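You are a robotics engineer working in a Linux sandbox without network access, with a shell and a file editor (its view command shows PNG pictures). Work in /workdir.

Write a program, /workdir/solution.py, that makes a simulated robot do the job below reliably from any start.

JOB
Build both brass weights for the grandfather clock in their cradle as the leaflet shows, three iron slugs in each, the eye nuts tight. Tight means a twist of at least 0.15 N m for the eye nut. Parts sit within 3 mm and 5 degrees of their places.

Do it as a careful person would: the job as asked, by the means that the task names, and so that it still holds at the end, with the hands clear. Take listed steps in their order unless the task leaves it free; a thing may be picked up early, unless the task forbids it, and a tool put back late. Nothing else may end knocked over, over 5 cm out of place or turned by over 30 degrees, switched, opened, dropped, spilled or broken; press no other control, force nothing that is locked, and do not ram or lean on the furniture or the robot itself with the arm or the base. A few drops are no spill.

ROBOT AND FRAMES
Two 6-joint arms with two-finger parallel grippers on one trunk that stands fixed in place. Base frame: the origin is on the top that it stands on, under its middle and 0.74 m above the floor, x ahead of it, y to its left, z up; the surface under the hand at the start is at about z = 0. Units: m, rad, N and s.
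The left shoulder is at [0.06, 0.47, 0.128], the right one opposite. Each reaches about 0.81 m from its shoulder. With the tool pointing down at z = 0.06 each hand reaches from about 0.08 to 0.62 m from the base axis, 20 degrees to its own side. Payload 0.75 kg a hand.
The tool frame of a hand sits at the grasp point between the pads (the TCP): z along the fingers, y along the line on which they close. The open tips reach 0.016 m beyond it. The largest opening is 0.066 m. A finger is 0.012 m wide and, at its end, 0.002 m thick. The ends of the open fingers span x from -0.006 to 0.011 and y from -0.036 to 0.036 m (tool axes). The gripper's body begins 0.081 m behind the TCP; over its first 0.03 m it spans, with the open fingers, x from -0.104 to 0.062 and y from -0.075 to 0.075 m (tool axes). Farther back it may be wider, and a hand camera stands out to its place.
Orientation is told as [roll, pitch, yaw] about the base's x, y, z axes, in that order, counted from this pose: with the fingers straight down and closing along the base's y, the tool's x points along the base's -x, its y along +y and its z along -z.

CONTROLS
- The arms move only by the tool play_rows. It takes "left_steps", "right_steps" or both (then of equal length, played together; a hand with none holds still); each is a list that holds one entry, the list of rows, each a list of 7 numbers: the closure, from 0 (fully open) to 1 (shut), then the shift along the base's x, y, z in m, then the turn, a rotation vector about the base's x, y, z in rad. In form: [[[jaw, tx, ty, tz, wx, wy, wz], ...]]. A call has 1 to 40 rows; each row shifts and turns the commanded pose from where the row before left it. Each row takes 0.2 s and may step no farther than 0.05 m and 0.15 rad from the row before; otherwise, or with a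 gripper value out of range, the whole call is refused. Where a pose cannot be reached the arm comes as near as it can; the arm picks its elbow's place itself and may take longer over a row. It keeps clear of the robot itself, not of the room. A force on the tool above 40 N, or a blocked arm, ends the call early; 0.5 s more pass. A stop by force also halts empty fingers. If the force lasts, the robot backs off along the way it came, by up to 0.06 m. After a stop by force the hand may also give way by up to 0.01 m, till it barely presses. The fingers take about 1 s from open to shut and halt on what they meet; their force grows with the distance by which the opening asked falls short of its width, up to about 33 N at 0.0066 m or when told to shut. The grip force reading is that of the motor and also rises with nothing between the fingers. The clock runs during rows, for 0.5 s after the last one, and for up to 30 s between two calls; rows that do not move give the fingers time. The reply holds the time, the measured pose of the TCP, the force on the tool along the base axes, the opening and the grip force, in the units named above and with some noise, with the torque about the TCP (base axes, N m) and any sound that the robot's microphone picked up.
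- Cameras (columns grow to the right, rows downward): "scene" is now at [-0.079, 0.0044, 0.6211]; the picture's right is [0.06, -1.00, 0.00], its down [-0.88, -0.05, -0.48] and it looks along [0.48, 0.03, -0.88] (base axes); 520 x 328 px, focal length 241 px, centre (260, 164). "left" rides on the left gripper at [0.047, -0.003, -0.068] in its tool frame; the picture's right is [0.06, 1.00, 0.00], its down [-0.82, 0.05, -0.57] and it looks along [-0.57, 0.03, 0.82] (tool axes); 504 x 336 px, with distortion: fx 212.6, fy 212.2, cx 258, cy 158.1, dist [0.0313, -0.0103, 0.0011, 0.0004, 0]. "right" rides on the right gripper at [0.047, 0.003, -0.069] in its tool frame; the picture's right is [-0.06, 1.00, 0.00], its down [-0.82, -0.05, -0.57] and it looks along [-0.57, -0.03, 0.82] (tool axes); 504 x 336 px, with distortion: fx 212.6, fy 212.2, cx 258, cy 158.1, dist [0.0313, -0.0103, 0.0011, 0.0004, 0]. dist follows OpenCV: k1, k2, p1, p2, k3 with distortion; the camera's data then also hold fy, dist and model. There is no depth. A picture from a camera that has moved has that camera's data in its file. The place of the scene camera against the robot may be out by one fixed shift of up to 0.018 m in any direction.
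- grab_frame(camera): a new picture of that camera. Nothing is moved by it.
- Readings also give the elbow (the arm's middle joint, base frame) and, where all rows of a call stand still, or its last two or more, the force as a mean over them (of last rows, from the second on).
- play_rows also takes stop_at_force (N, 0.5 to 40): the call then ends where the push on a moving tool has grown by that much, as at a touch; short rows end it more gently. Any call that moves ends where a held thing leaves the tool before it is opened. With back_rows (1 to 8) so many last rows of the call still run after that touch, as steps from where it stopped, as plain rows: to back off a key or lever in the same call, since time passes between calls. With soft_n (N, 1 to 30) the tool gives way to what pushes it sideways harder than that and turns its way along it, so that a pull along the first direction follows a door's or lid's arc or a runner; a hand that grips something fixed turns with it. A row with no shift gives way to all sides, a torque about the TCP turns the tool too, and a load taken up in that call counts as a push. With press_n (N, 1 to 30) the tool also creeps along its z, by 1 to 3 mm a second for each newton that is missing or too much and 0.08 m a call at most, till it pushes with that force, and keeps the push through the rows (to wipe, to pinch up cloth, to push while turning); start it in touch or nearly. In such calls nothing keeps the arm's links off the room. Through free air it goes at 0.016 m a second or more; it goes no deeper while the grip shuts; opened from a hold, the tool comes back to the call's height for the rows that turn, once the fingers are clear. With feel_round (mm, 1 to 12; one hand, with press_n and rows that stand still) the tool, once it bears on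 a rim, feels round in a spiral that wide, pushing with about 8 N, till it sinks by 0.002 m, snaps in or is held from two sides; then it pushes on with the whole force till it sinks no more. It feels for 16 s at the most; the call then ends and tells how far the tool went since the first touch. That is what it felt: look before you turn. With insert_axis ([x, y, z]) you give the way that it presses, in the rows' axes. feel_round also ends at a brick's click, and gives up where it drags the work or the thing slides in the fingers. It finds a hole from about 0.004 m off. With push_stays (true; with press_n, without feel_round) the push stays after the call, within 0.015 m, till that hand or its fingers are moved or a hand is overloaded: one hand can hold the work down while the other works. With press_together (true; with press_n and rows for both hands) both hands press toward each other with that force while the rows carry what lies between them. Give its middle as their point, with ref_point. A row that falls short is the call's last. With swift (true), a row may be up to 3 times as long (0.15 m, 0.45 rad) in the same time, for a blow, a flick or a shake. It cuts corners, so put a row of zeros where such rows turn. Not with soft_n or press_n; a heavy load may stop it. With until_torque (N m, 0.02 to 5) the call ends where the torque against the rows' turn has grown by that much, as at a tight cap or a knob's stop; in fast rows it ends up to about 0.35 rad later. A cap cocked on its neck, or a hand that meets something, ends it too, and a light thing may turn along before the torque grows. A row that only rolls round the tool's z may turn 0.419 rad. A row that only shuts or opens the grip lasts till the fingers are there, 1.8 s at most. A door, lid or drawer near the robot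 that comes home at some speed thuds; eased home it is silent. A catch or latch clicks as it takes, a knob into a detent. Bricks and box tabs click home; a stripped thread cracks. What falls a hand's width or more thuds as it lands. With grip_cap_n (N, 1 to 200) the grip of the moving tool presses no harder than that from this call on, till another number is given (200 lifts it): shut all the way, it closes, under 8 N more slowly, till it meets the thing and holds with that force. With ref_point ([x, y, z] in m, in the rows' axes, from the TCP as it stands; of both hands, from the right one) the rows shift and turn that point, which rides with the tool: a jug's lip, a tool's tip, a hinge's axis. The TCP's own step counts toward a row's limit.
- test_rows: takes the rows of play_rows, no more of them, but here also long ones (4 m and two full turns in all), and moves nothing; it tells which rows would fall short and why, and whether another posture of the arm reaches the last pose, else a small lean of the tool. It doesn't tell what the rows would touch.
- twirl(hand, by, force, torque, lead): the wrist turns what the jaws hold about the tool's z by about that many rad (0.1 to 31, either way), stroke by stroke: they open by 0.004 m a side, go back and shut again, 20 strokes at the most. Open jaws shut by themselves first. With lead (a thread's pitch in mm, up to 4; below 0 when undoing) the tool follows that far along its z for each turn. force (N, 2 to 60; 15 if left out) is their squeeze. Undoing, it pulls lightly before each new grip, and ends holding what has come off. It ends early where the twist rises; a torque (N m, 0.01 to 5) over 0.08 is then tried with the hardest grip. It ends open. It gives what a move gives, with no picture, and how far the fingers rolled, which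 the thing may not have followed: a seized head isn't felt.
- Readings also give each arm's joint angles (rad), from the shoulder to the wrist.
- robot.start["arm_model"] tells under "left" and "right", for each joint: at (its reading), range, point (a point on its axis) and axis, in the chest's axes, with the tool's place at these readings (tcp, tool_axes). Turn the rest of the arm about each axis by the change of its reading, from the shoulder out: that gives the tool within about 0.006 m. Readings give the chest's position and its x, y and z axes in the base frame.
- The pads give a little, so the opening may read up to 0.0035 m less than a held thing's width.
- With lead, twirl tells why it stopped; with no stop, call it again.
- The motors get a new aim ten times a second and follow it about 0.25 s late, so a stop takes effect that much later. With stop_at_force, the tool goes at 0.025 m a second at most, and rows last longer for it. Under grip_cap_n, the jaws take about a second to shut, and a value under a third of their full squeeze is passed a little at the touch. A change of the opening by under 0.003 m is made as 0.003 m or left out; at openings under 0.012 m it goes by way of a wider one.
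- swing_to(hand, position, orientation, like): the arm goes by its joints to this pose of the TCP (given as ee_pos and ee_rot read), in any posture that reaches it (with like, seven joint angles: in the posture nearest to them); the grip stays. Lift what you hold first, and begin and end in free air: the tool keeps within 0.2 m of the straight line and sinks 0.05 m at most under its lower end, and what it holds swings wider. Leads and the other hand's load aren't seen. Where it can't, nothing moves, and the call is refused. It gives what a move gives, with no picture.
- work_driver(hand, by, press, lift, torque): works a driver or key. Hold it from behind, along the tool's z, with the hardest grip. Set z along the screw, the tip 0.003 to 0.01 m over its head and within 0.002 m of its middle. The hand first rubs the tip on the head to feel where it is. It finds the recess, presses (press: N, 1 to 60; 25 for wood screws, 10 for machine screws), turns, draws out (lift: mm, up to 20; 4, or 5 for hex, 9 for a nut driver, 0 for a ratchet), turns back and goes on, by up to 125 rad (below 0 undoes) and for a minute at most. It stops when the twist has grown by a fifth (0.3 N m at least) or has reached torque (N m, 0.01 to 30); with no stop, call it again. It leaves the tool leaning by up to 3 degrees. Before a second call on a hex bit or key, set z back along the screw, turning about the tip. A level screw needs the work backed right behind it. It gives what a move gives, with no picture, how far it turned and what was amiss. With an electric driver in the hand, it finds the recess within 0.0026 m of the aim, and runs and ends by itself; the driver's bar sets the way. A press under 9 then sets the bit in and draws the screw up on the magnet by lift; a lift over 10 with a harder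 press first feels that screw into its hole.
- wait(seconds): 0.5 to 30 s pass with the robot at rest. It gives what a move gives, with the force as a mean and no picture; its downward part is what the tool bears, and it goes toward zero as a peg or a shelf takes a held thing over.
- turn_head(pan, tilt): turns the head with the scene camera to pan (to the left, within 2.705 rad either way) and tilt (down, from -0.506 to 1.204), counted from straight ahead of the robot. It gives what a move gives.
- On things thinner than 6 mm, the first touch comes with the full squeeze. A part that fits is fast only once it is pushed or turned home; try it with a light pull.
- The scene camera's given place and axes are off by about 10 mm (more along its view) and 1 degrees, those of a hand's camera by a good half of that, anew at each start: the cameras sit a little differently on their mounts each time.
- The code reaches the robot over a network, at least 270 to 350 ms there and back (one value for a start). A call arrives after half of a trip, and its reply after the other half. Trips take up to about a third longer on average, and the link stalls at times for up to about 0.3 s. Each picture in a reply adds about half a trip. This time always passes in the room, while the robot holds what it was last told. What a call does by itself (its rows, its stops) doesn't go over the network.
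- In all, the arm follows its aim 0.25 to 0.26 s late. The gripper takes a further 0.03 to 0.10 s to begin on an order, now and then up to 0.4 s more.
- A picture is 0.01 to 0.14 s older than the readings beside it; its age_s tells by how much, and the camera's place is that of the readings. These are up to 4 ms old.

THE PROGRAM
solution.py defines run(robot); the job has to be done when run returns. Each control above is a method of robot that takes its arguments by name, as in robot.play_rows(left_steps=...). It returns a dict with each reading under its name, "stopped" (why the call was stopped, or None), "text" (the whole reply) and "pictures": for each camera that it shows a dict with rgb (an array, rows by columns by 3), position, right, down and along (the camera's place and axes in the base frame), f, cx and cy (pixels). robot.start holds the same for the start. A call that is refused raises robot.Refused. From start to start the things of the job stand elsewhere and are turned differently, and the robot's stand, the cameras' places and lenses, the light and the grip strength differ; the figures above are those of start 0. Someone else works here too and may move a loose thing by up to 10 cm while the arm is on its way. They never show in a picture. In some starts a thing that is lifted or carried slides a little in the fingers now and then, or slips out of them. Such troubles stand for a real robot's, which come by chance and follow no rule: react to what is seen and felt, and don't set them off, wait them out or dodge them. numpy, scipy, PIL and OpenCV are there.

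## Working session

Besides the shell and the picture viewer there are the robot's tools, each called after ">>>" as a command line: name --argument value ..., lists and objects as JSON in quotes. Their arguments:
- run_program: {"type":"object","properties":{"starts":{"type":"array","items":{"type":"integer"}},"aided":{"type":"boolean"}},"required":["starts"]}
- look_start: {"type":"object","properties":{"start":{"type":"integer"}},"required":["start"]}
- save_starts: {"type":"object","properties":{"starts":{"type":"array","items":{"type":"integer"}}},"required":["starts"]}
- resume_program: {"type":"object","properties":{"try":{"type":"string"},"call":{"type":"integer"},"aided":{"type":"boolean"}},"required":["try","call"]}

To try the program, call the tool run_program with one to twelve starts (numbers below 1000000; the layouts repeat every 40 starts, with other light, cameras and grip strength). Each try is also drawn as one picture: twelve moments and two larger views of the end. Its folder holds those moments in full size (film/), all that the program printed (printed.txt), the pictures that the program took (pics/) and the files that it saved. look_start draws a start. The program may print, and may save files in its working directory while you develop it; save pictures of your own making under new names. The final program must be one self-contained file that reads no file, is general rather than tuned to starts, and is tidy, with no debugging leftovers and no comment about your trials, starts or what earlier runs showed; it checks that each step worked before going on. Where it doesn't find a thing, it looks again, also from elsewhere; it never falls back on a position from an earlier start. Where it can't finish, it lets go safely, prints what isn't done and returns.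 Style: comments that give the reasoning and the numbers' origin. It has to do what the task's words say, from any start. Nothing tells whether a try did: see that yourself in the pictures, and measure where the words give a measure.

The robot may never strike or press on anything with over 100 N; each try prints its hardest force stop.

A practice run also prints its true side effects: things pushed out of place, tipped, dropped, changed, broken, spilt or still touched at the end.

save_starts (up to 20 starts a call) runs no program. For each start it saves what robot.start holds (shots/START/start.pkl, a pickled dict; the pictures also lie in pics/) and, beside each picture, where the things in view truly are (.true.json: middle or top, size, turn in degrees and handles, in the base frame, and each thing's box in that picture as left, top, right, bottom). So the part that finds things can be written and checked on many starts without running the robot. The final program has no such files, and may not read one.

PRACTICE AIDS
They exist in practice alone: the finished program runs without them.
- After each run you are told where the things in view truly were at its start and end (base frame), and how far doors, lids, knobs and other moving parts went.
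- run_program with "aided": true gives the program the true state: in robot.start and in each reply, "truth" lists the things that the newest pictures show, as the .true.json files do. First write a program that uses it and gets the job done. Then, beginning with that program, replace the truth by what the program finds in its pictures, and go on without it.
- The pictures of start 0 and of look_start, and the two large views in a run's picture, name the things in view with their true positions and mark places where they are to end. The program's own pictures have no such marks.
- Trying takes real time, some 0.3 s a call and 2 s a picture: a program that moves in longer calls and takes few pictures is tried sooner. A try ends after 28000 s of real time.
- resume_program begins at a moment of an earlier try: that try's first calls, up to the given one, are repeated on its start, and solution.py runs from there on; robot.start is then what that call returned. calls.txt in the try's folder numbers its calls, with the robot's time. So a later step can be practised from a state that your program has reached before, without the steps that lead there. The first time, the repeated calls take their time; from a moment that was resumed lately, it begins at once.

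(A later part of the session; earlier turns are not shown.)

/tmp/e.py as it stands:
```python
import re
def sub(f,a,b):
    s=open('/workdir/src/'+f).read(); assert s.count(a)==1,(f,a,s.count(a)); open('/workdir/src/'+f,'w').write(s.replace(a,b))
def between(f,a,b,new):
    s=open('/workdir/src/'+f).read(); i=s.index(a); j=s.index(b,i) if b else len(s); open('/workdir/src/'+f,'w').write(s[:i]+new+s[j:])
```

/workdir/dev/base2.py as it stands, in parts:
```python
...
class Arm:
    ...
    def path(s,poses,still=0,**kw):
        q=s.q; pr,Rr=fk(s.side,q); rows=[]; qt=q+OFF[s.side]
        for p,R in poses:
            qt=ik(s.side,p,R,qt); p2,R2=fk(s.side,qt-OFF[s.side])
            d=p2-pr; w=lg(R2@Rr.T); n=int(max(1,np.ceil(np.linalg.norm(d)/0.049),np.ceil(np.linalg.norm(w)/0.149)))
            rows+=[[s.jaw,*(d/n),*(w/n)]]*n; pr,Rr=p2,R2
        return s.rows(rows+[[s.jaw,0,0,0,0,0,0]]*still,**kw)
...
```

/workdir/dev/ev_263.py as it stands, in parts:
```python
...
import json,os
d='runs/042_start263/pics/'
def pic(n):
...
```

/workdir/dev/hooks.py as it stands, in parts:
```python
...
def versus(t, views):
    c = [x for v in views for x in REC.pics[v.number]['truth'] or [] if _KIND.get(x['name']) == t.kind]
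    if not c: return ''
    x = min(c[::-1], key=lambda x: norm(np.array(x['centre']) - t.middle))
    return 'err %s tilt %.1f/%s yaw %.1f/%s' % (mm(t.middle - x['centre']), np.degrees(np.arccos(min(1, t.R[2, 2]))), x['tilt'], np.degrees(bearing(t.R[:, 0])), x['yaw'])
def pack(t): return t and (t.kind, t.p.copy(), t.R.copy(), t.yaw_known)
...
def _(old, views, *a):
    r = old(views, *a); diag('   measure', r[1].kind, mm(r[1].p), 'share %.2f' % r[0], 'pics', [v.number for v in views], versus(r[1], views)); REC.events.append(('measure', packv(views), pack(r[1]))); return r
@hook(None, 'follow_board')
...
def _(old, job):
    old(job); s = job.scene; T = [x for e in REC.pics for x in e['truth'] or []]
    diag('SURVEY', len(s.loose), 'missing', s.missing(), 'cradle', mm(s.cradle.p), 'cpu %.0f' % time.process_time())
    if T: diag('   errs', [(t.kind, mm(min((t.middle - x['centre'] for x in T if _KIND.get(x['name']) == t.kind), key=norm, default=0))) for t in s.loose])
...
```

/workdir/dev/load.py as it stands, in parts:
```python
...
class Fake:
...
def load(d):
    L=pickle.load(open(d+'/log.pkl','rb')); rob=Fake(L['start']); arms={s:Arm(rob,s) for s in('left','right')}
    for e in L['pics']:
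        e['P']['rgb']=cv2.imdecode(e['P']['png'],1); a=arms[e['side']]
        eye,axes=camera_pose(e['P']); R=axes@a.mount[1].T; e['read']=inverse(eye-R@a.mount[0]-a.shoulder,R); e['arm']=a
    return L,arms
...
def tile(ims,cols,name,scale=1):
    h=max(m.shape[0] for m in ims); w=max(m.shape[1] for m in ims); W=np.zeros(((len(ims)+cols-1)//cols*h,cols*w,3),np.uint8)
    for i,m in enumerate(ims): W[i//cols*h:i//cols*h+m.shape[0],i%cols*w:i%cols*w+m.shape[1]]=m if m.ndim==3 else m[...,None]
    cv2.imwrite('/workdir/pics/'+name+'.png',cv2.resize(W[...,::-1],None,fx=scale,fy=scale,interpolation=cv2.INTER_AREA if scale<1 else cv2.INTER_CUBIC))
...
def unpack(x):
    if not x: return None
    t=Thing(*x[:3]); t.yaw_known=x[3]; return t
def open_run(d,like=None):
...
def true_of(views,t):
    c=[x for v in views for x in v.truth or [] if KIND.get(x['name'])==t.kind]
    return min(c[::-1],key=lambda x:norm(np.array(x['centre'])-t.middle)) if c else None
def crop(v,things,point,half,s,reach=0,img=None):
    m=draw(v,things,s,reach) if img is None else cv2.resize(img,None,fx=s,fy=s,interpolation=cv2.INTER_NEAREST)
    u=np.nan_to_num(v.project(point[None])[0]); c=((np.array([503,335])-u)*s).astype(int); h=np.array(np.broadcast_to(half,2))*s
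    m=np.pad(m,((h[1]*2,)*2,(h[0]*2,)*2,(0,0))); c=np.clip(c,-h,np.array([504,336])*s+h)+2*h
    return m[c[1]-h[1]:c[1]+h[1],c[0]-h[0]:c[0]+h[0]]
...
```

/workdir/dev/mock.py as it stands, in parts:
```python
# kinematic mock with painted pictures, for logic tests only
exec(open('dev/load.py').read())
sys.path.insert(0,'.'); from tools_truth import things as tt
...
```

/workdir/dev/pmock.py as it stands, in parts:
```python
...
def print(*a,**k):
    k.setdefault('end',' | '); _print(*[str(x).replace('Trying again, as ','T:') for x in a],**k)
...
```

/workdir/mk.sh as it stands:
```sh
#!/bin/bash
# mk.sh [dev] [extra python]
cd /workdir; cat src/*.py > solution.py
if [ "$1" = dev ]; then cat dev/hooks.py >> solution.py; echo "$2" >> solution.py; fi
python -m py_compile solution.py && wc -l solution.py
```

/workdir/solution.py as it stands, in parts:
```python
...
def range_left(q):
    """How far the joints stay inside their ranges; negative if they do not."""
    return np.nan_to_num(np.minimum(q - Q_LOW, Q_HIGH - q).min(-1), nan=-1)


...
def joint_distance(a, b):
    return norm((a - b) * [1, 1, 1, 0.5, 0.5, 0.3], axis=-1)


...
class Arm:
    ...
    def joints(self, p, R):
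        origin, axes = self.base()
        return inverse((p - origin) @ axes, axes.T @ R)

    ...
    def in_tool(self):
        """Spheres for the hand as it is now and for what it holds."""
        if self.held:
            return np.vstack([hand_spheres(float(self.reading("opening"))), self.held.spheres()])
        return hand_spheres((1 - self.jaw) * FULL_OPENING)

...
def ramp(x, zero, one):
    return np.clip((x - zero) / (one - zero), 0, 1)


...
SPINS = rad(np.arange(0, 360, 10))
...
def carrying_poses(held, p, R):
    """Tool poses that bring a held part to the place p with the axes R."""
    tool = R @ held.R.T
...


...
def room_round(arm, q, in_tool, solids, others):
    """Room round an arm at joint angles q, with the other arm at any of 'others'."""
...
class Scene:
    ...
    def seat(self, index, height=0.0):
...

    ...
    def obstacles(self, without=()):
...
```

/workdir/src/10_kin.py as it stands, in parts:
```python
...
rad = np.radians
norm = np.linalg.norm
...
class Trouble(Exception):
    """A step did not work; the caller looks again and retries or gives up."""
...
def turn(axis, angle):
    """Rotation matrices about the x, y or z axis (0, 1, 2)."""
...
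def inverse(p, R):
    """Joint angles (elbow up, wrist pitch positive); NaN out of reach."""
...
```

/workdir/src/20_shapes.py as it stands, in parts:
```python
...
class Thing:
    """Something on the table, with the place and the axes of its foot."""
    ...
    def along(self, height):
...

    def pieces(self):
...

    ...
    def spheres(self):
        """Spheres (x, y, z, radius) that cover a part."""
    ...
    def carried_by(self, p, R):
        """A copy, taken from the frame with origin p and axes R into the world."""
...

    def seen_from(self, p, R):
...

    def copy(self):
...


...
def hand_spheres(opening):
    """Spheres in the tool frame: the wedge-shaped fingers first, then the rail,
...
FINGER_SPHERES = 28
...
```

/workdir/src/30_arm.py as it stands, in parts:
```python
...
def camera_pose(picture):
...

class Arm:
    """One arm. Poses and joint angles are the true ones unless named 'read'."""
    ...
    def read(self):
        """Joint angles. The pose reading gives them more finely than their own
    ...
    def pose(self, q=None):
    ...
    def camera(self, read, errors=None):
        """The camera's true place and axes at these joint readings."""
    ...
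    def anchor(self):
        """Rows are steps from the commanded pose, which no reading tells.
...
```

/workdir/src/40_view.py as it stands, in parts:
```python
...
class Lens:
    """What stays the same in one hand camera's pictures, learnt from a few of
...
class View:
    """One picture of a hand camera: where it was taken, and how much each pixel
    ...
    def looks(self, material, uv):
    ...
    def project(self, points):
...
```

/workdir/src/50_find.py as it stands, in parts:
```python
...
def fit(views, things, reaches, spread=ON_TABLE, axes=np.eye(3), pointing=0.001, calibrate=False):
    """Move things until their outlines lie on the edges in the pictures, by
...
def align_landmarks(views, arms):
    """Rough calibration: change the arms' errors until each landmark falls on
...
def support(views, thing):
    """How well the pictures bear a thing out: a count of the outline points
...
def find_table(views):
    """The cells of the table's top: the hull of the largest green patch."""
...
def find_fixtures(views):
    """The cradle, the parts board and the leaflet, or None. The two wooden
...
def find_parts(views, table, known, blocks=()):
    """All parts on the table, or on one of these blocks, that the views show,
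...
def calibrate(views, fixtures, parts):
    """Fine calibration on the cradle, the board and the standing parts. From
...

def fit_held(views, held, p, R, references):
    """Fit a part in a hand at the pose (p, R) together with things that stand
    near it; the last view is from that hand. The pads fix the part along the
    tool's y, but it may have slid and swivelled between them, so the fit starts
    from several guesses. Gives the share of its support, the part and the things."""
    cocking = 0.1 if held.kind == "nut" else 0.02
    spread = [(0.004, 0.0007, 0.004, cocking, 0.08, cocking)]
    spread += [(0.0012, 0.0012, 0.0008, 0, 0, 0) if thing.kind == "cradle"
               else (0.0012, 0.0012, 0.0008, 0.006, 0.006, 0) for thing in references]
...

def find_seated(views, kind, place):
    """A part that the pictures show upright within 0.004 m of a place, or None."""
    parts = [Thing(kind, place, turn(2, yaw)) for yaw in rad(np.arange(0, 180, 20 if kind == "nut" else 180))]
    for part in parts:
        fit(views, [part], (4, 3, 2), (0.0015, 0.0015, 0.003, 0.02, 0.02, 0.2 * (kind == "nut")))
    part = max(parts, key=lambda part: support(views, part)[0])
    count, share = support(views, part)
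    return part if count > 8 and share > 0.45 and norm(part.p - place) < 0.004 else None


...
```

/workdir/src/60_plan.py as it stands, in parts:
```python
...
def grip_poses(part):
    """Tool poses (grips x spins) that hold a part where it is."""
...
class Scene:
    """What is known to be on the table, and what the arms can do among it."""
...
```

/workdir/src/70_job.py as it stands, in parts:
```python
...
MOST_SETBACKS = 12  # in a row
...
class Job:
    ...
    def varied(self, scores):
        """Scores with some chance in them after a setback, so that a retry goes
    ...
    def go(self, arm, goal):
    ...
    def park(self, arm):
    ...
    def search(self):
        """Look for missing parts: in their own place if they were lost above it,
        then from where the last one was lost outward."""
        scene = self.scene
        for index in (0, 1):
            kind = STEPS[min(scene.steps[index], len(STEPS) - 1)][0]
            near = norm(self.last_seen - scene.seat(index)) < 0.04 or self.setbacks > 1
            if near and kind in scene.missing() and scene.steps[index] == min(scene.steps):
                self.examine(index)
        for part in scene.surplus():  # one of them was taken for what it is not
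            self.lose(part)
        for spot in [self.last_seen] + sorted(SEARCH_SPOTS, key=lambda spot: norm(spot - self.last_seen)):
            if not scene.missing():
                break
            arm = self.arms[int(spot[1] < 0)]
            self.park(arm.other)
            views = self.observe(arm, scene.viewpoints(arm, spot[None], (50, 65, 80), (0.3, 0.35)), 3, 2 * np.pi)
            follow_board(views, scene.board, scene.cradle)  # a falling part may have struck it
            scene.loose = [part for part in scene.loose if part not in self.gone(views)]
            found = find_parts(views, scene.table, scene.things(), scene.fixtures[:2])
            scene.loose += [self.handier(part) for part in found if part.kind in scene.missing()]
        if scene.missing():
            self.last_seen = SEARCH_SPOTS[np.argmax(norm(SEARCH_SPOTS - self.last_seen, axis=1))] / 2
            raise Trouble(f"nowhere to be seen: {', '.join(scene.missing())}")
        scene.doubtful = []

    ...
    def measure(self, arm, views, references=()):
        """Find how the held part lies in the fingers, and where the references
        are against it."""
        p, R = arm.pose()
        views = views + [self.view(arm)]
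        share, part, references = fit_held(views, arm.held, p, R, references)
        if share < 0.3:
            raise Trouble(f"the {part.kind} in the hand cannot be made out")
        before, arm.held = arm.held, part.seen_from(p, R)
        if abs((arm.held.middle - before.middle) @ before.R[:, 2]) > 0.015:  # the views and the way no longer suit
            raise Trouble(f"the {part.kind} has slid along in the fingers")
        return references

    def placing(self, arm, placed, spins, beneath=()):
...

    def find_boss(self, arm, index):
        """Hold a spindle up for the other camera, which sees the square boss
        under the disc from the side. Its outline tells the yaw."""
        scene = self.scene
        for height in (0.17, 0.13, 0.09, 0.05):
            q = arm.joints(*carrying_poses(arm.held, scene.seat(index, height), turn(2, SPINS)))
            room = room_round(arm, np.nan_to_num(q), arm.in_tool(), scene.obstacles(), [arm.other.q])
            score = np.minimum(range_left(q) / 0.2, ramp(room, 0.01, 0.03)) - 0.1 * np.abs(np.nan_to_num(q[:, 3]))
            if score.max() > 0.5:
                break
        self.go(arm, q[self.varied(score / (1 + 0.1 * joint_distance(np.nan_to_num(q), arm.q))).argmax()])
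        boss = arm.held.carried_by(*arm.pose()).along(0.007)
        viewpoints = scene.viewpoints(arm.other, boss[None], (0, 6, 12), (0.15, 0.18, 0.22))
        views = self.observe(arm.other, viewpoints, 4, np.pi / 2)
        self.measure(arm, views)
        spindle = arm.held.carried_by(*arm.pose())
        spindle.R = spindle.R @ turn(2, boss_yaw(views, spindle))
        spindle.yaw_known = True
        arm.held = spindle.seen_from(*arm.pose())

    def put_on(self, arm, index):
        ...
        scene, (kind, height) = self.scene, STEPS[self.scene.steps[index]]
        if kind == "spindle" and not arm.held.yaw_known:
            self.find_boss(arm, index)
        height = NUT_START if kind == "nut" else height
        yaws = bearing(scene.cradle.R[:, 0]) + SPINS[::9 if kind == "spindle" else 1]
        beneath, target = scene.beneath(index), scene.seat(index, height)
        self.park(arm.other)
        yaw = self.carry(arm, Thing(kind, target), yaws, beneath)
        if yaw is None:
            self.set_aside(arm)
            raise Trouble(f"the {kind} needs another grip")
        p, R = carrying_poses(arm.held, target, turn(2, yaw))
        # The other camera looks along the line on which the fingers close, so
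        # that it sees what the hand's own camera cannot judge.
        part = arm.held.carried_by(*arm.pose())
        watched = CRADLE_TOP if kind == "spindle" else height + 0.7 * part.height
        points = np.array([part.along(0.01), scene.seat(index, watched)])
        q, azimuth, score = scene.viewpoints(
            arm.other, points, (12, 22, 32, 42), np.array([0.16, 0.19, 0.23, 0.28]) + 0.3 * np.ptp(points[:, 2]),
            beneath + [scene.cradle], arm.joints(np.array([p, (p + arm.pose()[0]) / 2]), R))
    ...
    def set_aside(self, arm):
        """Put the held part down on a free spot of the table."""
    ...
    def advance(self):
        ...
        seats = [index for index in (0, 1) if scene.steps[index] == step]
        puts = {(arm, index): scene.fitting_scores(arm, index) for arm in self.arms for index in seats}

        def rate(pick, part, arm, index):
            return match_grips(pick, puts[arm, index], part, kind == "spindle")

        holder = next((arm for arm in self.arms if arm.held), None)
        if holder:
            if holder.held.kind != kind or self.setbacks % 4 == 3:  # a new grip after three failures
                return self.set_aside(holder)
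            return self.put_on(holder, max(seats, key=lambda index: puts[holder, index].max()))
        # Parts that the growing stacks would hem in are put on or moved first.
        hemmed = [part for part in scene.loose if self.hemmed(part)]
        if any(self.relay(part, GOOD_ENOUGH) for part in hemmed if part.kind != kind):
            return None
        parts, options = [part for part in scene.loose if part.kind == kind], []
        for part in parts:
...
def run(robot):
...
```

```bash
cd /workdir; python - <<'E'
exec(open('/tmp/e.py').read())
between('50_find.py','def fit_held(','def find_seated(','''def likeness(views, part):
    """A quick and rough score for a part's place: how much more the pictures
    look like its material within it than round it."""
    score = 0.0
    for material, corners in part.pieces():
        if material in ("brass", "iron"):
            points = corners.mean(0) + np.array([0.75, 1.4])[:, None, None] * (corners - corners.mean(0))
            score += sum([1, -0.5] @ view.looks(material, view.project(points)).mean(1) for view in views)
    return score


def fit_held(views, held, p, R, references):
    """Fit a part in a hand at the pose (p, R) together with things that stand
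    near it; the last view is from that hand. The pads fix the part along the
    tool's y, but it may have slid and swivelled between them, so the fit starts
    from several guesses. Gives the share of its support, the part and the things."""
    cocking = 0.1 if held.kind == "nut" else 0.02
    spread = [(0.004, 0.0007, 0.004, cocking, 0.08, cocking)]
    spread += [(0.0012, 0.0012, 0.0008, 0, 0, 0) if thing.kind == "cradle"
               else (0.0012, 0.0012, 0.0008, 0.006, 0.006, 0) for thing in references]
    axes = [R] + [np.eye(3)] * len(references)
    pointing = np.array([0.005] * (len(views) - 1) + [0.0015])

    def guesses(slides, swivels):
        parts = [held.carried_by(p, R @ turn(1, rad(swivel))) for swivel in swivels]
        return [part.carried_by(-slide * part.R[:, 2], np.eye(3)) for slide in slides for part in parts]

    def attempt(guess):
        things = [thing.copy() for thing in (guess, *references)]
        for view in views:
            view.eye, view.axes = view.arm.camera(view.read)
        fit(views, things, (7, 5, 4, 3, 2, 2), spread, axes, pointing)
        return *support(views, things[0]), things[0], things[1:]

    def best(parts):
        counts = np.array([attempt(part)[0] for part in parts])
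        return attempt(parts[np.argmax(counts >= counts.max() - 0.05 * abs(counts.max()))])[1:]

    near = guesses((0, 0.005, 0.01), (0, -5, 5, -12, 12, -20, 20))
    if (found := best(near))[0] > 0.6:
        return found
    # A rod that slips is not lost at once: it may hang anywhere up to its very end.
    far = guesses(np.arange(-0.02, held.along(held.height) @ held.R[:, 2] + 0.005, 0.005), range(-75, 76, 3))
    return best(near + sorted(far, key=lambda part: -likeness(views, part))[:40])


''')
sub('70_job.py','''        if abs((arm.held.middle - before.middle) @ before.R[:, 2]) > 0.015:  # the views and the way no longer suit
            raise Trouble(f"the {part.kind} has slid along in the fingers")
''','''        if norm(arm.held.p - before.p) > 0.02:  # the hand's pose and the views no longer suit it
            raise Trouble(f"the {part.kind} has slipped in the fingers")
''')
E
sed -n 125,150p src/20_shapes.py
cat > dev/ev_slip.py <<'E'
exec(open('dev/load.py').read())
import json,os
def replay(run,tilts,groups,ims):
    d='runs/%s/pics/'%run
    def pic(n):
        P=json.load(open(d+n+'.json')); P['rgb']=cv2.imread(d+n+'.png')[...,::-1].copy(); return P
    names=sorted(os.path.basename(f)[:-4] for f in glob.glob(d+'*.png') if not os.path.basename(f).startswith('000') and len(os.path.basename(f).split('_')[0])==3)
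    start=pickle.load(open('shots/%s/start.pkl'%run.split('start')[1],'rb')); rob=Fake(start); arms={s:Arm(rob,s) for s in('left','right')}
    def shot(n):
        a=arms[n.split('_')[1]]; P=pic(n); eye,axes=camera_pose(P); R=axes@a.mount[1].T; return a,P,inverse(eye-R@a.mount[0]-a.shoulder,R)
    S=[shot(n) for n in names[:24]]
    for a in arms.values(): a.lens=Lens([P for t,P,_ in S if t is a])
    f='/tmp/e_%s.pkl'%run
    if os.path.exists(f):
        for s,e in pickle.load(open(f,'rb')).items(): arms[s].errors=e
    else:
        V=[View(*s) for s in S]; align_landmarks(V,list(arms.values())); fx=find_fixtures(V); tb=find_table(V); parts=find_parts(V,tb,fx); calibrate(V,fx,parts)
        pickle.dump({s:a.errors for s,a in arms.items()},open(f,'wb'))
    for k in range(26,26+5*groups,5):
        V=[View(*shot(n)) for n in names[k:k+5]]; a=arms['left']; q=V[-1].read+a.errors[:6]; p,R=a.pose(q)
        for v in V[:-1]: v.screens=np.c_[a.spheres(q,hand_spheres(0.005))]
        V[-1].screens=np.c_[a.spheres(q,hand_spheres(0.005))][:FINGER_SPHERES]
        s=Thing('spindle',[0,0,0]); P,RR=grip_poses(s); H=[s.seen_from(P[i,0],RR[i,0]) for i in range(4)]; held=max(H,key=lambda h:h.carried_by(p,R).R[2,2]); guess=held.carried_by(p,R)
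        for VV in (V,[V[0],V[1],V[-1]],[V[2],V[-1]]):
            t0=time.time(); share,part,_=fit_held(VV,held,p,R,[])
            print(run,names[k],len(VV),'share %.2f'%share,'foot moved',(part.p-guess.p).round(4),'tilt %.1f'%np.degrees(np.arccos(part.R[2,2])),'cpu %.0f'%(time.time()-t0),flush=True)
            if len(VV)==5 and k==26: ims+=[crop(v,[part],part.along(.06),(85,100),2,2) for v in V]
ims=[]
replay('045_start357',0,3,ims); replay('042_start263',0,1,ims)
tile(ims,5,'dbg')
E
ls shots | tr '\n' ' '
```

```text
        return [(material, self.p + corners @ self.R.T) for material, corners in PIECES[self.kind]]

    def solids(self):
        solids = []
        for material, corners in PIECES[self.kind]:
            low, high = corners.min(0), corners.max(0)
            if material not in MARKS:
                solids.append(Solid(self.p + self.R @ (low + high) / 2, (high - low) / 2, self.R,
                                    cylinder=len(corners) > 8 and corners is not EYE))
        return solids

    def spheres(self):
        """Spheres (x, y, z, radius) that cover a part."""
        rows = []
        for solid in self.solids():
            n = int(solid.half[2] / 0.0125) + 1
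            for z in solid.half[2] * ((2 * np.arange(n) + 1) / n - 1):
                rows.append([*(solid.centre + self.R[:, 2] * z),
                             np.hypot(solid.half[1], solid.half[2] / n)])
        return np.array(rows)

    def carried_by(self, p, R):
        """A copy, taken from the frame with origin p and axes R into the world."""
        thing = Thing(self.kind, p + R @ self.p, R @ self.R)
        thing.yaw_known = self.yaw_known
        return thing
0 1 10 11 12 13 14 15 16 17 18 19 2 20 21 22 23 24 25 26 27 28 29 3 30 31 32 33 34 35 36 37 38 39 4 5 6 7 8 9 
```

>>> save_starts --starts '[263,357]'

```text
shots/263: start.pkl, pics/000_scene.true.json, pics/000_right.true.json, pics/000_left.true.json
shots/357: start.pkl, pics/000_scene.true.json, pics/000_right.true.json, pics/000_left.true.json
```

```bash
cd /workdir; OMP_NUM_THREADS=1 python dev/ev_slip.py & 
cat > dev/ev_slip2.py <<'E'
exec(open('dev/load.py').read())
for run in ('039_start65','036_start65'):
    L=open_run(run); E=L['events']
    for i,e in enumerate(E):
        if e[0]=='before' and e[2][0]=='spindle':
            m=next(x for x in E[i:] if x[0]=='measure'); V=L['views'](m[1]); p,R=e[3]; held=unpack(e[2]).seen_from(p,R)
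            share,part,_=fit_held(V,held,p,R,[unpack(t) for t in e[4]]); t=true_of(V,part)
            print(run,[v.number for v in V],'share %.2f'%share,'moved',(part.p-e[2][1]).round(4),'err',t and (part.middle-t['centre']).round(4),flush=True)
E
OMP_NUM_THREADS=1 python dev/ev_slip2.py; wait
```

```text
039_start65 [32, 33, 34, 35, 36] share 0.91 moved [ 0.0012  0.0003 -0.0334] err [-0.0038  0.0008  0.0001]
039_start65 [37, 38, 39] share 0.77 moved [ 0.0026 -0.0005 -0.0272] err [-0.0046 -0.0003 -0.0009]
039_start65 [44, 45, 46, 47, 48] share 0.70 moved [-0.001   0.0007  0.002 ] err [-0.0047  0.001  -0.0002]
039_start65 [51, 52, 53] share 0.89 moved [-0.0013 -0.0019  0.0004] err [-0.0043  0.002   0.001 ]
036_start65 [60, 61] share -0.56 moved [-0.0017 -0.0207 -0.0057] err [-0.0058 -0.0132 -0.0039]
036_start65 [62] share 0.00 moved [-0.0001 -0.0084  0.    ] err [-0.0031 -0.002  -0.004 ]
036_start65 [63] share -0.34 moved [-0.0517 -0.093  -0.0058] err [-0.0287 -0.0396 -0.0314]
036_start65 [64] share 0.64 moved [ 0.0171 -0.0092  0.0059] err [ 0.0005 -0.0022  0.0003]
045_start357 097_right 5 share 0.73 foot moved [ 0.0496 -0.0586 -0.0291] tilt 33.5 cpu 9
045_start357 097_right 3 share 0.73 foot moved [ 0.0492 -0.0586 -0.0292] tilt 33.3 cpu 5
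045_start357 097_right 2 share 0.78 foot moved [ 0.049  -0.0583 -0.0281] tilt 33.5 cpu 3
045_start357 109_right 5 share 0.24 foot moved [ 0.0378 -0.0523 -0.0334] tilt 28.4 cpu 8
045_start357 109_right 3 share 0.43 foot moved [ 0.0375 -0.0519 -0.0332] tilt 27.0 cpu 5
045_start357 109_right 2 share 0.47 foot moved [ 0.0374 -0.0519 -0.0332] tilt 28.4 cpu 3
045_start357 124_right 5 share 0.71 foot moved [ 0.0404 -0.0485 -0.0354] tilt 26.6 cpu 8
045_start357 124_right 3 share 0.71 foot moved [ 0.0403 -0.0483 -0.0354] tilt 26.1 cpu 5
045_start357 124_right 2 share 0.78 foot moved [ 0.04   -0.048  -0.0349] tilt 27.0 cpu 3
042_start263 096_right 5 share 0.87 foot moved [-0.0015  0.0008 -0.0487] tilt 0.4 cpu 8
042_start263 096_right 3 share 0.88 foot moved [-0.0024  0.0027 -0.0505] tilt 0.2 cpu 5
042_start263 096_right 2 share 0.79 foot moved [-0.0009  0.0009 -0.0494] tilt 0.7 cpu 3
```

View /workdir/pics/dbg.png

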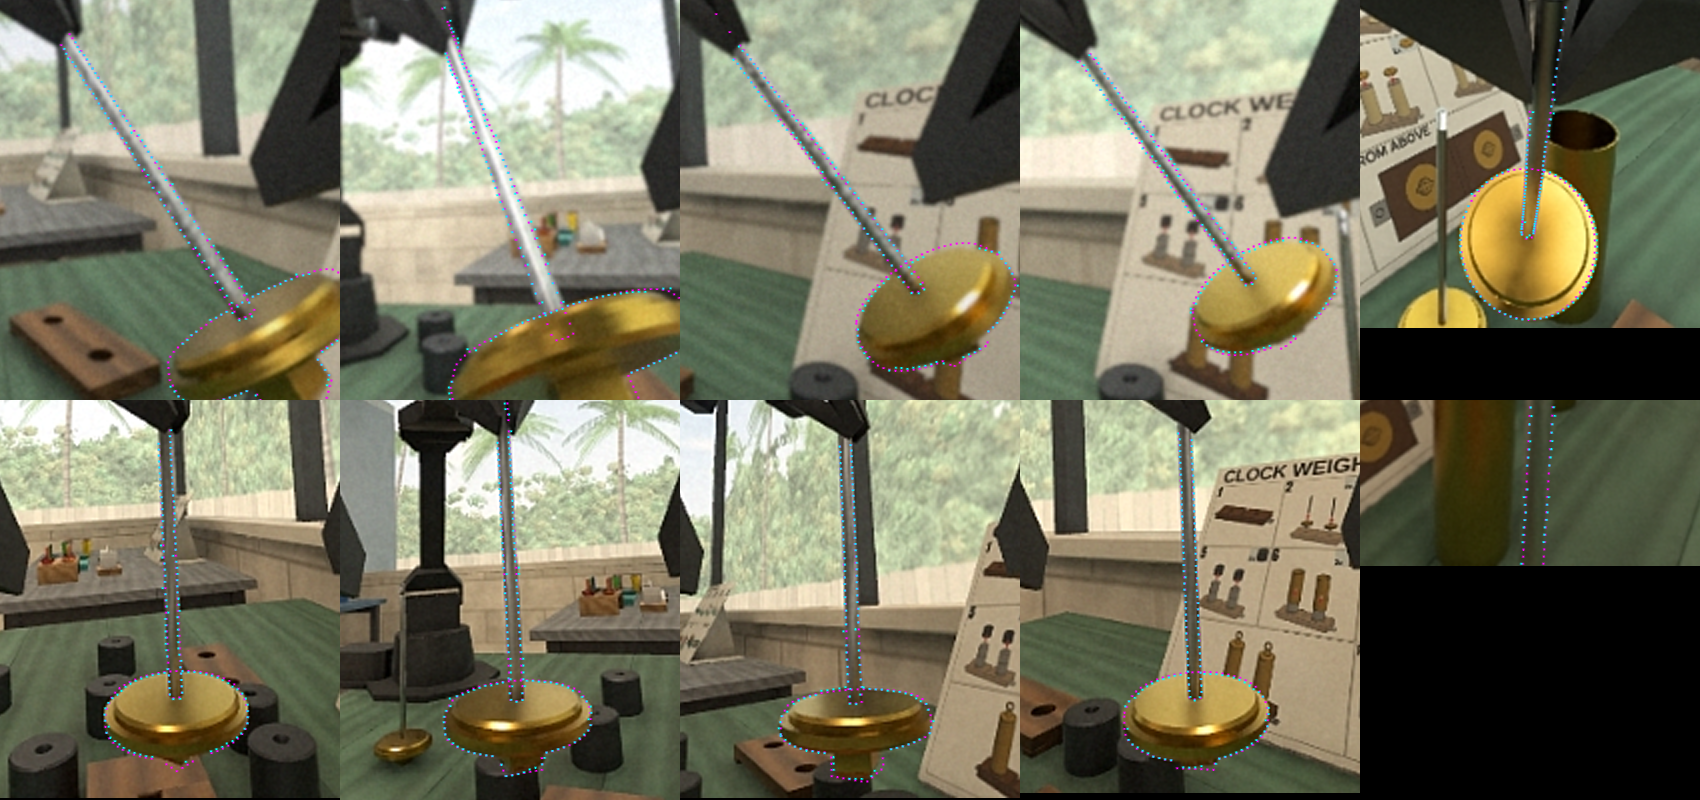

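```bash
cd /workdir; python - <<'E'
exec(open('/tmp/e.py').read())
between('70_job.py','''        if share < 0.3:
            raise Trouble(f"the {part.kind} in the hand''','''        return references
''','''        slipped = norm(part.p - arm.held.carried_by(p, R).p) > 0.02
        if share < (0.5 if slipped else 0.3):
            raise Trouble(f"the {part.kind} in the hand cannot be made out")
        arm.held = part.seen_from(p, R)
        if slipped:  # the hand's pose and the views no longer suit it
            raise Trouble(f"the {part.kind} has slipped in the fingers")
''')
sub('70_job.py','''self.setbacks % 4 == 3:  # a new grip after three failures''','''self.setbacks == MOST_SETBACKS // 2:  # or this grip is of no use''')
sub('70_job.py','''        scene = self.scene
        for height in (0.17, 0.13, 0.09, 0.05):
''','''        scene = self.scene
        self.park(arm.other)
        for height in (0.17, 0.13, 0.09, 0.05):
''')
E
cat > /tmp/extra.py <<'E'
RESUME=('043_start263',54)
import json,glob,os
def restore(robot,C):
    d='/workdir/runs/045_start357/pics/'
    class Fake:
        Refused=robot.Refused; start=pickle.load(open('/workdir/shots/357/start.pkl','rb'))
        def swing_to(s,**k): return s.start
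    job=Job(Fake()); job.robot=robot; arms={a.side:a for a in job.arms}
    def shot(n):
        P=json.load(open(d+n+'.json')); P['rgb']=cv2.imread(d+n+'.png')[...,::-1].copy(); a=arms[n.split('_')[1]]
        eye,axes=camera_pose(P); R=axes@a.mount[1].T; return a,P,inverse(eye-R@a.mount[0]-a.shoulder,R)
    names=sorted(n for n in (os.path.basename(f)[:-4] for f in glob.glob(d+'*.png')) if n[:3]!='000' and n[3]=='_')
    S=[shot(n) for n in names[:24]]
    for a in job.arms: a.lens=Lens([P for t,P,_ in S if t is a])
    V=[View(*s) for s in S]; align_landmarks(V,job.arms); fx=find_fixtures(V); tb=find_table(V); parts=find_parts(V,tb,fx); calibrate(V,fx,parts)
    parts=[t for t in parts if t.R[2,2]>.9999 and t.kind!='nut']; parts+=find_parts(V,tb,fx+parts)
    parts.remove(max((t for t in parts if t.kind=='spindle'),key=lambda t:t.p[1])); job.scene=Scene(fx,parts,tb)
    for a in job.arms: a.robot,a.reply=robot,robot.start
    a=job.arms[0]; p,R=a.pose(); s=Thing('spindle',[0,0,0]); P,RR=grip_poses(s)
    a.held=max((s.seen_from(P[i,0],RR[i,0]) for i in range(4)),key=lambda h:h.carried_by(p,R).R[2,2]); a.jaw=1.0
    for a in job.arms: a.anchor()
    return job
E
./mk.sh dev "$(cat /tmp/extra.py)"
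```

```text
2335 solution.py
```

>>> resume_program --try "045_start357" --call 73 --aided true

```text
start 357: the program ran to its end; ended at 1896 s after 902 calls; force stops 0; side effects: none; picture: runs/047_start357/film.png
truly, at the start (base frame, m): weight spindle middle [0.359, 0.482, 0.076], turned 26.0 degrees; iron slug middle [0.273, 0.221, 0.021], turned 158.0 degrees; iron slug middle [0.525, 0.163, 0.021], turned 91.0 degrees; iron slug middle [0.266, 0.373, 0.021], turned 3.0 degrees; brass shell middle [0.472, -0.076, 0.069], turned 31.0 degrees; brass top middle [0.313, -0.145, 0.008], turned -176.0 degrees; weight spindle middle [0.504, 0.017, 0.087], turned -26.0 degrees; iron slug middle [0.181, 0.234, 0.021], turned -56.0 degrees; iron slug middle [0.221, 0.464, 0.021], turned 169.0 degrees; iron slug middle [0.201, 0.087, 0.021], turned -83.0 degrees; brass shell middle [0.15, -0.119, 0.069], turned 72.0 degrees; brass top middle [0.217, -0.376, 0.008], turned -39.0 degrees; eye nut middle [0.337, -0.257, 0.006], turned 155.0 degrees; eye nut middle [0.246, -0.102, 0.006], turned 91.0 degrees; parts board middle [0.438, 0.35, 0.009], turned -73.0 degrees; leaflet middle [0.671, 0.022, 0.133], turned -89.0 degrees
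truly, at the end (base frame, m): weight spindle middle [0.38, -0.03, 0.097], turned 87.0 degrees; brass shell middle [0.38, -0.03, 0.098], turned 17.0 degrees; brass top middle [0.38, 0.09, 0.168], turned 90.0 degrees; weight spindle middle [0.38, 0.09, 0.097], turned -4.0 degrees; brass shell middle [0.38, 0.09, 0.098], turned 95.0 degrees; brass top middle [0.38, -0.031, 0.168], turned 88.0 degrees; eye nut middle [0.38, -0.03, 0.197], turned 165.0 degrees; eye nut middle [0.38, 0.09, 0.197], turned 73.0 degrees; parts board middle [0.438, 0.35, 0.009], turned -73.0 degrees
Trying again, as the spindle has slipped in the fingers.
Trying again, as cannot convert float NaN to integer.
Trying again, as cannot convert float NaN to integer.
Trying again, as cannot convert float NaN to integer.
Trying again, as cannot convert float NaN to integer.
Trying again, as cannot convert float NaN to integer.
Nut 1 took 0.30 N m.
Nut 2 took 0.43 N m.
Weight 1: done.
Weight 2: done.
clock 1896.2 calls 902 cpu 123
```

```bash
cd /workdir; head -70 runs/047_start357/diag.txt | cut -c1-230; grep -n "def columns" -A42 src/60_plan.py
```

```text
2 220 CHECKPOINT [0, 0]
2 220 PUT_ON left 0
2 220 FIND_BOSS left 0
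12 243    measure spindle [412.5, -88.3, 135.6] share 0.69 pics [0, 1, 2, 3, 4] err [-4.0, 6.5, 1.2] tilt 31.5/31 yaw -60.5/-165.0
12 243 TROUBLE the spindle has slipped in the fingers
12 243 TROUBLE the spindle has slipped in the fingers
12 243 RECOVER
12 243 CHECKPOINT [0, 0]
12 243 PUT_ON left 0
12 243 FIND_BOSS left 0
13 260 RECOVER
13 260 CHECKPOINT [0, 0]
13 260 PUT_ON left 0
13 260 FIND_BOSS left 0
13 260 RECOVER
13 260 CHECKPOINT [0, 0]
13 260 PUT_ON left 0
13 260 FIND_BOSS left 0
13 260 RECOVER
13 260 CHECKPOINT [0, 0]
13 260 PUT_ON left 0
13 260 FIND_BOSS left 0
13 260 RECOVER
13 260 CHECKPOINT [0, 0]
13 260 PUT_ON left 0
13 260 FIND_BOSS left 0
13 260 RECOVER
13 260 CHECKPOINT [0, 0]
13 260 SET_ASIDE left
21 275    lower left give 1.21 left 2.3 err [-0.7, -1.3, 1.9] calls 7 43.2:-0.1,0.2/2 24.2:-1.2,-0.3/1 5.1:-0.7,-0.5/-0 2.6:-0.6,-0.3/0 2.4:-0.2,-0.9/2 2.3:-0.2,-1.8/5
21 275    release spindle finger tilt 8 open 0.0049 q [-1.44 -0.03  1.88 -0.13  1.2   1.04]
24 280 CHECKPOINT [0, 0]
24 280 PICK left spindle[500.8, 24.1, 0.0] 
26 286    locate spindle [501.0, 23.4, 0.0] sup 171 0.89 pics [5] err [-3.0, 6.4, 0.5] tilt 0.0/0 yaw 19.3/-26.0
39 309    lower left give 3.04 left -1.7 err [-0.5, 1.4, -1.7] calls 8 88.3:-1.0,0.4/6 66.5:-0.2,-0.0/4 48.0:-0.4,-0.6/6 28.0:-0.2,-0.7/6 7.2:0.2,-0.2/5 4.3:0.9,1.0/5 1.4:0.2,-0.1/4 -1.7:-0.5,1.4/3
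42 314 PUT_ON left 1
42 314 FIND_BOSS left 1
52 338    measure spindle [372.8, 95.9, 164.9] share 0.84 pics [7, 8, 9, 10, 11] err [-3.6, 6.0, 0.4] tilt 0.8/0 yaw 29.9/-15.0
52 338    in hand moved [3.1, 0.2, 1.1] [ 0.3  0.2 -0.6] refs []
52 338    boss err [-3.6, 6.0, 0.4] tilt 0.8/0 yaw 74.9/-15.0
59 357    measure spindle [374.1, 96.6, 114.2] share 0.89 pics [12, 13, 14] err [-4.9, 5.9, 0.7] tilt 0.5/1 yaw 90.7/1.0
59 357    in hand moved [-0.4, -0.2, -1.1] [ 0.1 -0.4  0. ] refs [[-0.0, -0.7, 0.5]]
76 382    lower left give 2.01 left 0.9 err [0.4, 0.1, 1.0] calls 14 21.3:0.3,0.9/2 18.9:0.3,0.8/2 16.7:0.4,-0.5/3 13.6:0.0,0.4/2 9.3:0.2,0.7/0 6.7:0.4,0.9/0 5.4:0.5,0.0/1 3.3:1.0,-0.2/2 1.2:0.4,0.7/2 0.9:0.0,0.9/4 0.9:0.0,0.8/5 0
76 382    release spindle finger tilt 64 open 0.0049 q [-1.24  0.51  1.65  1.19  1.29 -2.07]
81 387    find_seated spindle [376.7, 97.3, 8.8] sup 119 0.85 pics [15, 16] err [-3.6, 6.6, -0.7] tilt 0.5/0 yaw -0.0/0.0
81 387 CHECKPOINT [0, 1]
81 387 PICK right spindle[84.0, 114.0, 0.0] 
84 397    locate spindle [83.3, 113.5, 0.3] sup 180 0.88 pics [17] err [-4.7, 1.5, 0.8] tilt 0.0/0 yaw -140.0/113.0
96 417    lower right give 2.77 left -1.6 err [1.3, 0.0, -1.6] calls 8 84.3:-0.4,-0.5/0 63.2:-2.3,-0.0/-1 42.4:0.3,-0.4/-2 23.3:0.3,0.5/-1 4.6:0.8,-0.5/-1 2.1:1.1,-0.1/-1 0.7:-1.3,0.2/0 -1.6:1.3,0.0/-1
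98 421 PUT_ON right 0
98 421 FIND_BOSS right 0
108 446    measure spindle [376.2, -24.8, 167.1] share 0.81 pics [19, 20, 21, 22, 23] err [-3.0, 6.9, 0.6] tilt 0.2/0 yaw 169.1/68.0
108 446    in hand moved [0.6, 1.3, 2.3] [ 0.4 -0.6  0.4] refs []
108 446    boss err [-3.0, 6.9, 0.6] tilt 0.2/0 yaw -110.9/68.0
115 472    measure spindle [376.6, -26.7, 113.0] share 0.79 pics [24, 25, 26] err [-3.4, 6.3, 0.5] tilt 0.7/1 yaw -88.9/91.0
115 472    in hand moved [0.4, -0.3, -0.5] [-0.4 -0.4  0.3] refs [[-0.4, -0.2, -0.8]]
129 495    lower right give 2.47 left -0.1 err [-0.2, 0.1, -0.1] calls 9 22.4:-0.8,0.4/3 18.5:-0.3,0.3/3 16.1:-0.2,0.0/3 13.1:0.2,0.2/2 10.9:-0.7,0.0/3 7.9:-0.9,-0.3/2 4.0:-0.6,-0.4/1 1.4:-0.5,-0.2/1 -0.1:-0.2,0.1/2
129 495    release spindle finger tilt 39 open 0.0049 q [ 0.83  0.37  1.63  0.62  0.64 -1.  ]
134 500    find_seated spindle [377.5, -23.2, 10.1] sup 134 0.86 pics [27, 28] err [-2.8, 7.0, 0.6] tilt 0.2/0 yaw 0.0/91.0
134 500 CHECKPOINT [1, 1]
134 500 PICK left slug[266.8, 225.8, 0.0] 
137 509    locate slug [267.5, 226.5, 0.5] sup 120 0.96 pics [29] err [-5.5, 5.5, 0.5] tilt 0.0/0 yaw -8.2/158.0
139 515    locate slug [268.7, 225.9, 0.5] sup 130 0.81 pics [30] err [-4.3, 4.9, 0.5] tilt 0.0/0 yaw -8.2/158.0
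144 523    lower left give 1.03 left -0.1 err [0.2, 0.3, -0.1] calls 4 19.7:3.1,-1.0/1 5.3:1.0,0.3/1 1.2:-0.5,1.5/-0 -0.1:0.2,0.3/0
146 526 PUT_ON left 1
150 538    measure slug [375.7, 95.7, 207.0] share 0.96 pics [31, 32] err [-4.1, 6.6, 1.0] tilt 0.5/1 yaw 40.8/-153.0
150 538    in hand moved [-0.2, 0.3, -0.5] [0.1 0.1 0.1] refs [[0.7, -0.2, 0.5], [0.9, 0.3, 0.3]]
177 577    lower left give 1.93 left 0.5 err [-0.3, -0.4, 0.6] calls 22 160.7:1.6,-0.4/4 155.5:0.6,0.2/2 154.1:0.2,0.6/3 152.9:0.6,0.5/5 150.7:0.3,0.7/5 149.0:0.5,-0.1/6 146.5:0.3,0.0/6 143.2:0.3,0.3/5 123.1:-0.3,0.5/5 103.8:0.3,0
177 577    release slug finger tilt 51 open 0.0476 q [-0.54  0.55  1.6  -1.    1.21  2.03]
181 581    find_seated slug [375.0, 95.3, 33.1] sup 37 0.70 pics [33, 34] err [-4.1, 6.3, 0.1] tilt 0.5/0 yaw -0.0/-153.0
187:    def columns(self, arm, part, p, R, beneath=()):
188-        """Judge tool poses that hold a part at rest on the table or on a stack.
189-        The hand comes straight down to such a pose and leaves straight up, both
190-        with the part and without. Gives a score, positive where this can be
191-        done, and the rise after which the arm is free to swing."""
192-        shape, p, R = p.shape[:-1], p.reshape(-1, 3), R.reshape(-1, 3, 3)
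193-        score, rise = np.full(len(p), -1.0), np.zeros(len(p))
194-        can = (range_left(arm.joints(p, R)) > 0) & (np.abs(R[:, 2, 1]) < 0.3)
195-        if not beneath and part.lowest > 0.008:  # it has landed on the cradle or the board
196-            beneath = [min(self.fixtures[:2], key=lambda block: block.solids()[0].distance(part.p))]
197-        if can.any():
198-            p, R = p[can], R[can]
199-            least = np.maximum(top_of([part, *beneath]) + 0.028 - p[:, 2],
200-                               max(top_of(beneath) + 0.024 - part.p[2], 0.04))
201-            rises = np.c_[least[:, None] * np.linspace(0, 1, 6), least[:, None] + [0.03, 0.06, 0.1]]
202-            q = arm.joints(p[:, None] + rises[..., None] * UP, R[:, None])
203-            others, own = self.obstacles([part, *beneath]), [TABLE] + solids_of([part, *beneath])
204-            room = []
205-            for opening, heights in ((pre_opening(part.kind), slice(0, 5)), (FULL_OPENING, slice(5, 9))):
206-                hand, postures = hand_spheres(opening), np.nan_to_num(q[:, heights])
207-                centres, radii = arm.spheres(postures, hand)
208-                close = gaps(centres, radii, own)
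209-                fingers = close[..., :FINGER_SPHERES]  # they have to come near, but not touch
210-                fingers[:] = np.where(fingers < -0.0015, -1, fingers + 0.02)
211-                room.append(np.min([np.minimum(close, gaps(centres, radii, others)).min(-1),
212-                                    own_gap(centres, radii), base_gap(arm, postures, hand)], 0))
213-            room = np.hstack(room)
214-            carried = part.spheres()
215-            lifted = gaps(carried[:, :3] + rises[..., None, None] * UP, carried[:, 3], others).min(-1)
216-            free = (room > 0.018) & (lifted > 0.012) & (np.arange(9) >= 5)
217-            first, rows = free.argmax(1), np.arange(len(p))
218-            quality = (room - 0.005) / 0.013
219-            if part.kind == "slug":
220-                quality = np.minimum(quality, strength_left(q) / 0.06)
221-            quality = np.minimum(quality + 0.4 * self.sparing, range_left(q) / 0.2)
222-            worst = np.minimum.accumulate(quality, 1)[rows, first]
223-            # The arm moves most evenly with its elbow bent and its forearm little rolled.
224-            q = np.nan_to_num(q)
225-            even = 1 - 0.08 * np.abs(q[:, 0, 3]) - 0.6 * ramp(q[rows, first, 2], 1.2, 0.6)
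226-            score[can] = np.where(free.any(1), np.minimum(worst, 1) * even, -1)
227-            rise[can] = rises[rows, first]
228-        return score.reshape(shape), rise.reshape(shape)
229-
```

```bash
cd /workdir; python - <<'E'
exec(open('/tmp/e.py').read())
between('70_job.py','''        scene = self.scene
        self.park(arm.other)
        for height in (0.17''','''        boss = arm.held.carried_by''','''        scene, options = self.scene, []
        self.park(arm.other)
        for height in (0.17, 0.13, 0.09, 0.05):
            q = arm.joints(*carrying_poses(arm.held, scene.seat(index, height), turn(2, SPINS)))
            spare, q = range_left(q), np.nan_to_num(q)
            room = room_round(arm, q, arm.in_tool(), scene.obstacles(), [arm.other.q])
            options.append((np.minimum(spare / 0.2, ramp(room, 0.01, 0.03)) * (1 - 0.12 * np.abs(q[:, 3])), q))
        score, q = max(options, key=lambda option: min(option[0].max(), 0.5))  # the highest that will do
        if score.max() <= 0:
            self.give_up_grip(arm)
        self.go(arm, q[self.varied(score / (1 + 0.1 * joint_distance(q, arm.q))).argmax()])
''')
sub('70_job.py','''        if yaw is None:
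            self.set_aside(arm)
            raise Trouble(f"the {kind} needs another grip")
''','''        if yaw is None:
            self.give_up_grip(arm)
''')
sub('70_job.py','''    def find_boss(self, arm, index):
''','''    def give_up_grip(self, arm):
        kind = arm.held.kind
        self.set_aside(arm)
        raise Trouble(f"the {kind} needs another grip")

    def find_boss(self, arm, index):
''')
E
./mk.sh; awk 'length>120' solution.py | wc -l
(OMP_NUM_THREADS=1 timeout 560 python dev/pmock.py $(seq 0 2 39) 2>&1 | cut -c1-200 > /tmp/pm0.txt) & (OMP_NUM_THREADS=1 timeout 560 python dev/pmock.py $(seq 1 2 39) 2>&1 | cut -c1-200 > /tmp/pm1.txt); wait; cat /tmp/pm0.txt /tmp/pm1.txt
```

```text
2184 solution.py
0
L 0 d nut@0;r nut@0;tilt 0;tilt 0; -> [7, 7]  clock 1012 cpu 13 noway 0 worst 0.0073
L 2 r slu@0;tilt 0;tilt 0; -> [7, 7]  clock 1013 cpu 10 noway 0 worst 0.0147
L 4 r slu@0;tilt 8;tilt 0; -> [7, 7]  clock 969 cpu 10 noway 0 worst 0.0143
L 6 tilt 0;tilt 6; -> [7, 7]  clock 980 cpu 9 noway 0 worst 0.0086
L 8 r slu@0;d nut@5;r nut@5;tilt 0;r nut@6;tilt 6; -> [7, 7]  clock 1068 cpu 21 noway 0 worst 0.0107
L 10 d nut@0;r nut@0;tilt 0;tilt 6; -> [7, 7]  clock 982 cpu 11 noway 0 worst 0.009
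L 12 r she@0;r nut@0;tilt 0;tilt 0; -> [7, 7]  clock 1028 cpu 12 noway 0 worst 0.0141
L 14 T:the spindle needs another grip. | tilt 0;tilt 6; -> [7, 7]  clock 1017 cpu 10 noway 0 worst 0.0108
L 16 d nut@0;r nut@0;tilt 4;tilt 0; -> [7, 7]  clock 1016 cpu 10 noway 0 worst 0.012
18 incomplete
L 20 d nut@0;r nut@0;tilt 0;tilt 0; -> [7, 7]  clock 989 cpu 11 noway 0 worst 0.0137
L 22 r slu@0;tilt 8;tilt 0; -> [7, 7]  clock 976 cpu 10 noway 0 worst 0.0195
L 24 tilt 0;tilt 0; -> [7, 7]  clock 1010 cpu 9 noway 0 worst 0.0137
L 26 tilt 4;tilt 0; -> [7, 7]  clock 957 cpu 12 noway 0 worst 0.0137
L 28 r slu@0;d nut@0;r nut@0;tilt 0;r nut@6;tilt 6; -> [7, 7]  clock 1104 cpu 16 noway 0 worst 0.0102
L 30 r nut@0;tilt 0;r nut@6;tilt 0; -> [7, 7]  clock 1031 cpu 13 noway 0 worst 0.0182
L 32 r she@0;d nut@0;r nut@0;d nut@0;r nut@0;tilt 0;tilt 6; -> [7, 7]  clock 1056 cpu 13 noway 0 worst 0.0133
L 34 r slu@2;r slu@3;tilt 0;tilt 2; -> [7, 7]  clock 973 cpu 10 noway 0 worst 0.0167
L 36 d nut@0;r nut@0;d nut@0;r nut@0;r slu@3;d nut@4;r nut@4;tilt 0;tilt 2; -> [7, 7]  clock 1080 cpu 16 noway 0 worst 0.0159
L 38 r top@0;d nut@0;r nut@0;T:the spindle needs another grip. | tilt 0;tilt 6; -> [7, 7]  clock 1085 cpu 13 noway 0 worst 0.0096
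L 1 tilt 0;r nut@6;tilt 6; -> [7, 7]  clock 1005 cpu 11 noway 0 worst 0.0083
L 3 tilt 0;r nut@6;tilt 0; -> [7, 7]  clock 1021 cpu 17 noway 0 worst 0.0146
L 5 d nut@0;r nut@0;r slu@2;r slu@3;tilt 0;tilt 2; -> [7, 7]  clock 1053 cpu 11 noway 0 worst 0.0109
L 7 d nut@0;r nut@0;r slu@2;r slu@3;tilt 0;tilt 2; -> [7, 7]  clock 1082 cpu 12 noway 0 worst 0.0167
L 9 r spi@0;r slu@3;tilt 0;r nut@6;tilt 0; -> [7, 7]  clock 1118 cpu 16 noway 0 worst 0.0079
L 11 d nut@0;r nut@0;r nut@0;tilt 0;tilt 0; -> [7, 7]  clock 1058 cpu 13 noway 0 worst 0.0098
/workdir/dev/pmock.py:25: RuntimeWarning: invalid value encountered in arccos
  arm,lo=j.screwing_pose(i,j.slack_nuts[i]); j.park(arm.other); p,R=arm.pose(lo); j.go(arm,lo-0.04/norm((p-arm.shoulder)[:2])*np.eye(6)[1]); _print('tilt %.0f'%np.degrees(np.arccos(-R[2,2])),end=';');
L 13 d nut@0;r nut@0;r slu@2;r slu@3;d nut@6;r nut@6;tilt nan;r nut@6;tilt 0; -> [7, 7]  clock 1158 cpu 37 noway 0 worst 0.013
L 15 r top@5;tilt 0;r nut@6;tilt 6; -> [7, 7]  clock 1027 cpu 10 noway 0 worst 0.0137
L 17 d nut@4;r nut@4;tilt 0;r nut@6;tilt 0; -> [7, 7]  clock 1062 cpu 33 noway 0 worst 0.0167
L 19 d nut@0;r nut@0;T:the spindle needs another grip. | tilt 0;tilt 6; -> [7, 7]  clock 1047 cpu 20 noway 1 worst 0.0167
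L 21 T:the spindle needs another grip. | tilt 0;tilt 0; -> [7, 7]  clock 1023 cpu 11 noway 0 worst 0.0137
L 23 tilt 8;tilt 0; -> [7, 7]  clock 932 cpu 10 noway 0 worst 0.0137
L 25 d nut@0;r nut@0;r nut@0;T:the spindle needs another grip. | tilt 0;tilt 6; -> [7, 7]  clock 1104 cpu 14 noway 0 worst 0.0151
L 27 r she@0;T:the spindle needs another grip. | tilt 0;r nut@6;tilt 6; -> [7, 7]  clock 1101 cpu 12 noway 0 worst 0.0141
L 29 T:the spindle needs another grip. | tilt 0;tilt 6; -> [7, 7]  clock 1010 cpu 12 noway 0 worst 0.0096
L 31 r slu@0;r she@4;tilt 0;tilt 0; -> [7, 7]  clock 1039 cpu 11 noway 0 worst 0.0202
L 33 r slu@0;tilt 0;r nut@6;tilt 6; -> [7, 7]  clock 1030 cpu 11 noway 0 worst 0.0167
L 35 d nut@0;r nut@0;r she@4;tilt 4;r nut@6;tilt 0; -> [7, 7]  clock 1080 cpu 13 noway 0 worst 0.0147
L 37 tilt 4;tilt 0; -> [7, 7]  clock 954 cpu 12 noway 0 worst 0.0145
L 39 T:the spindle needs another grip. | r slu@3;tilt 0;r nut@6;tilt 12; -> [7, 7]  clock 1082 cpu 13 noway 0 worst 0.0151
```

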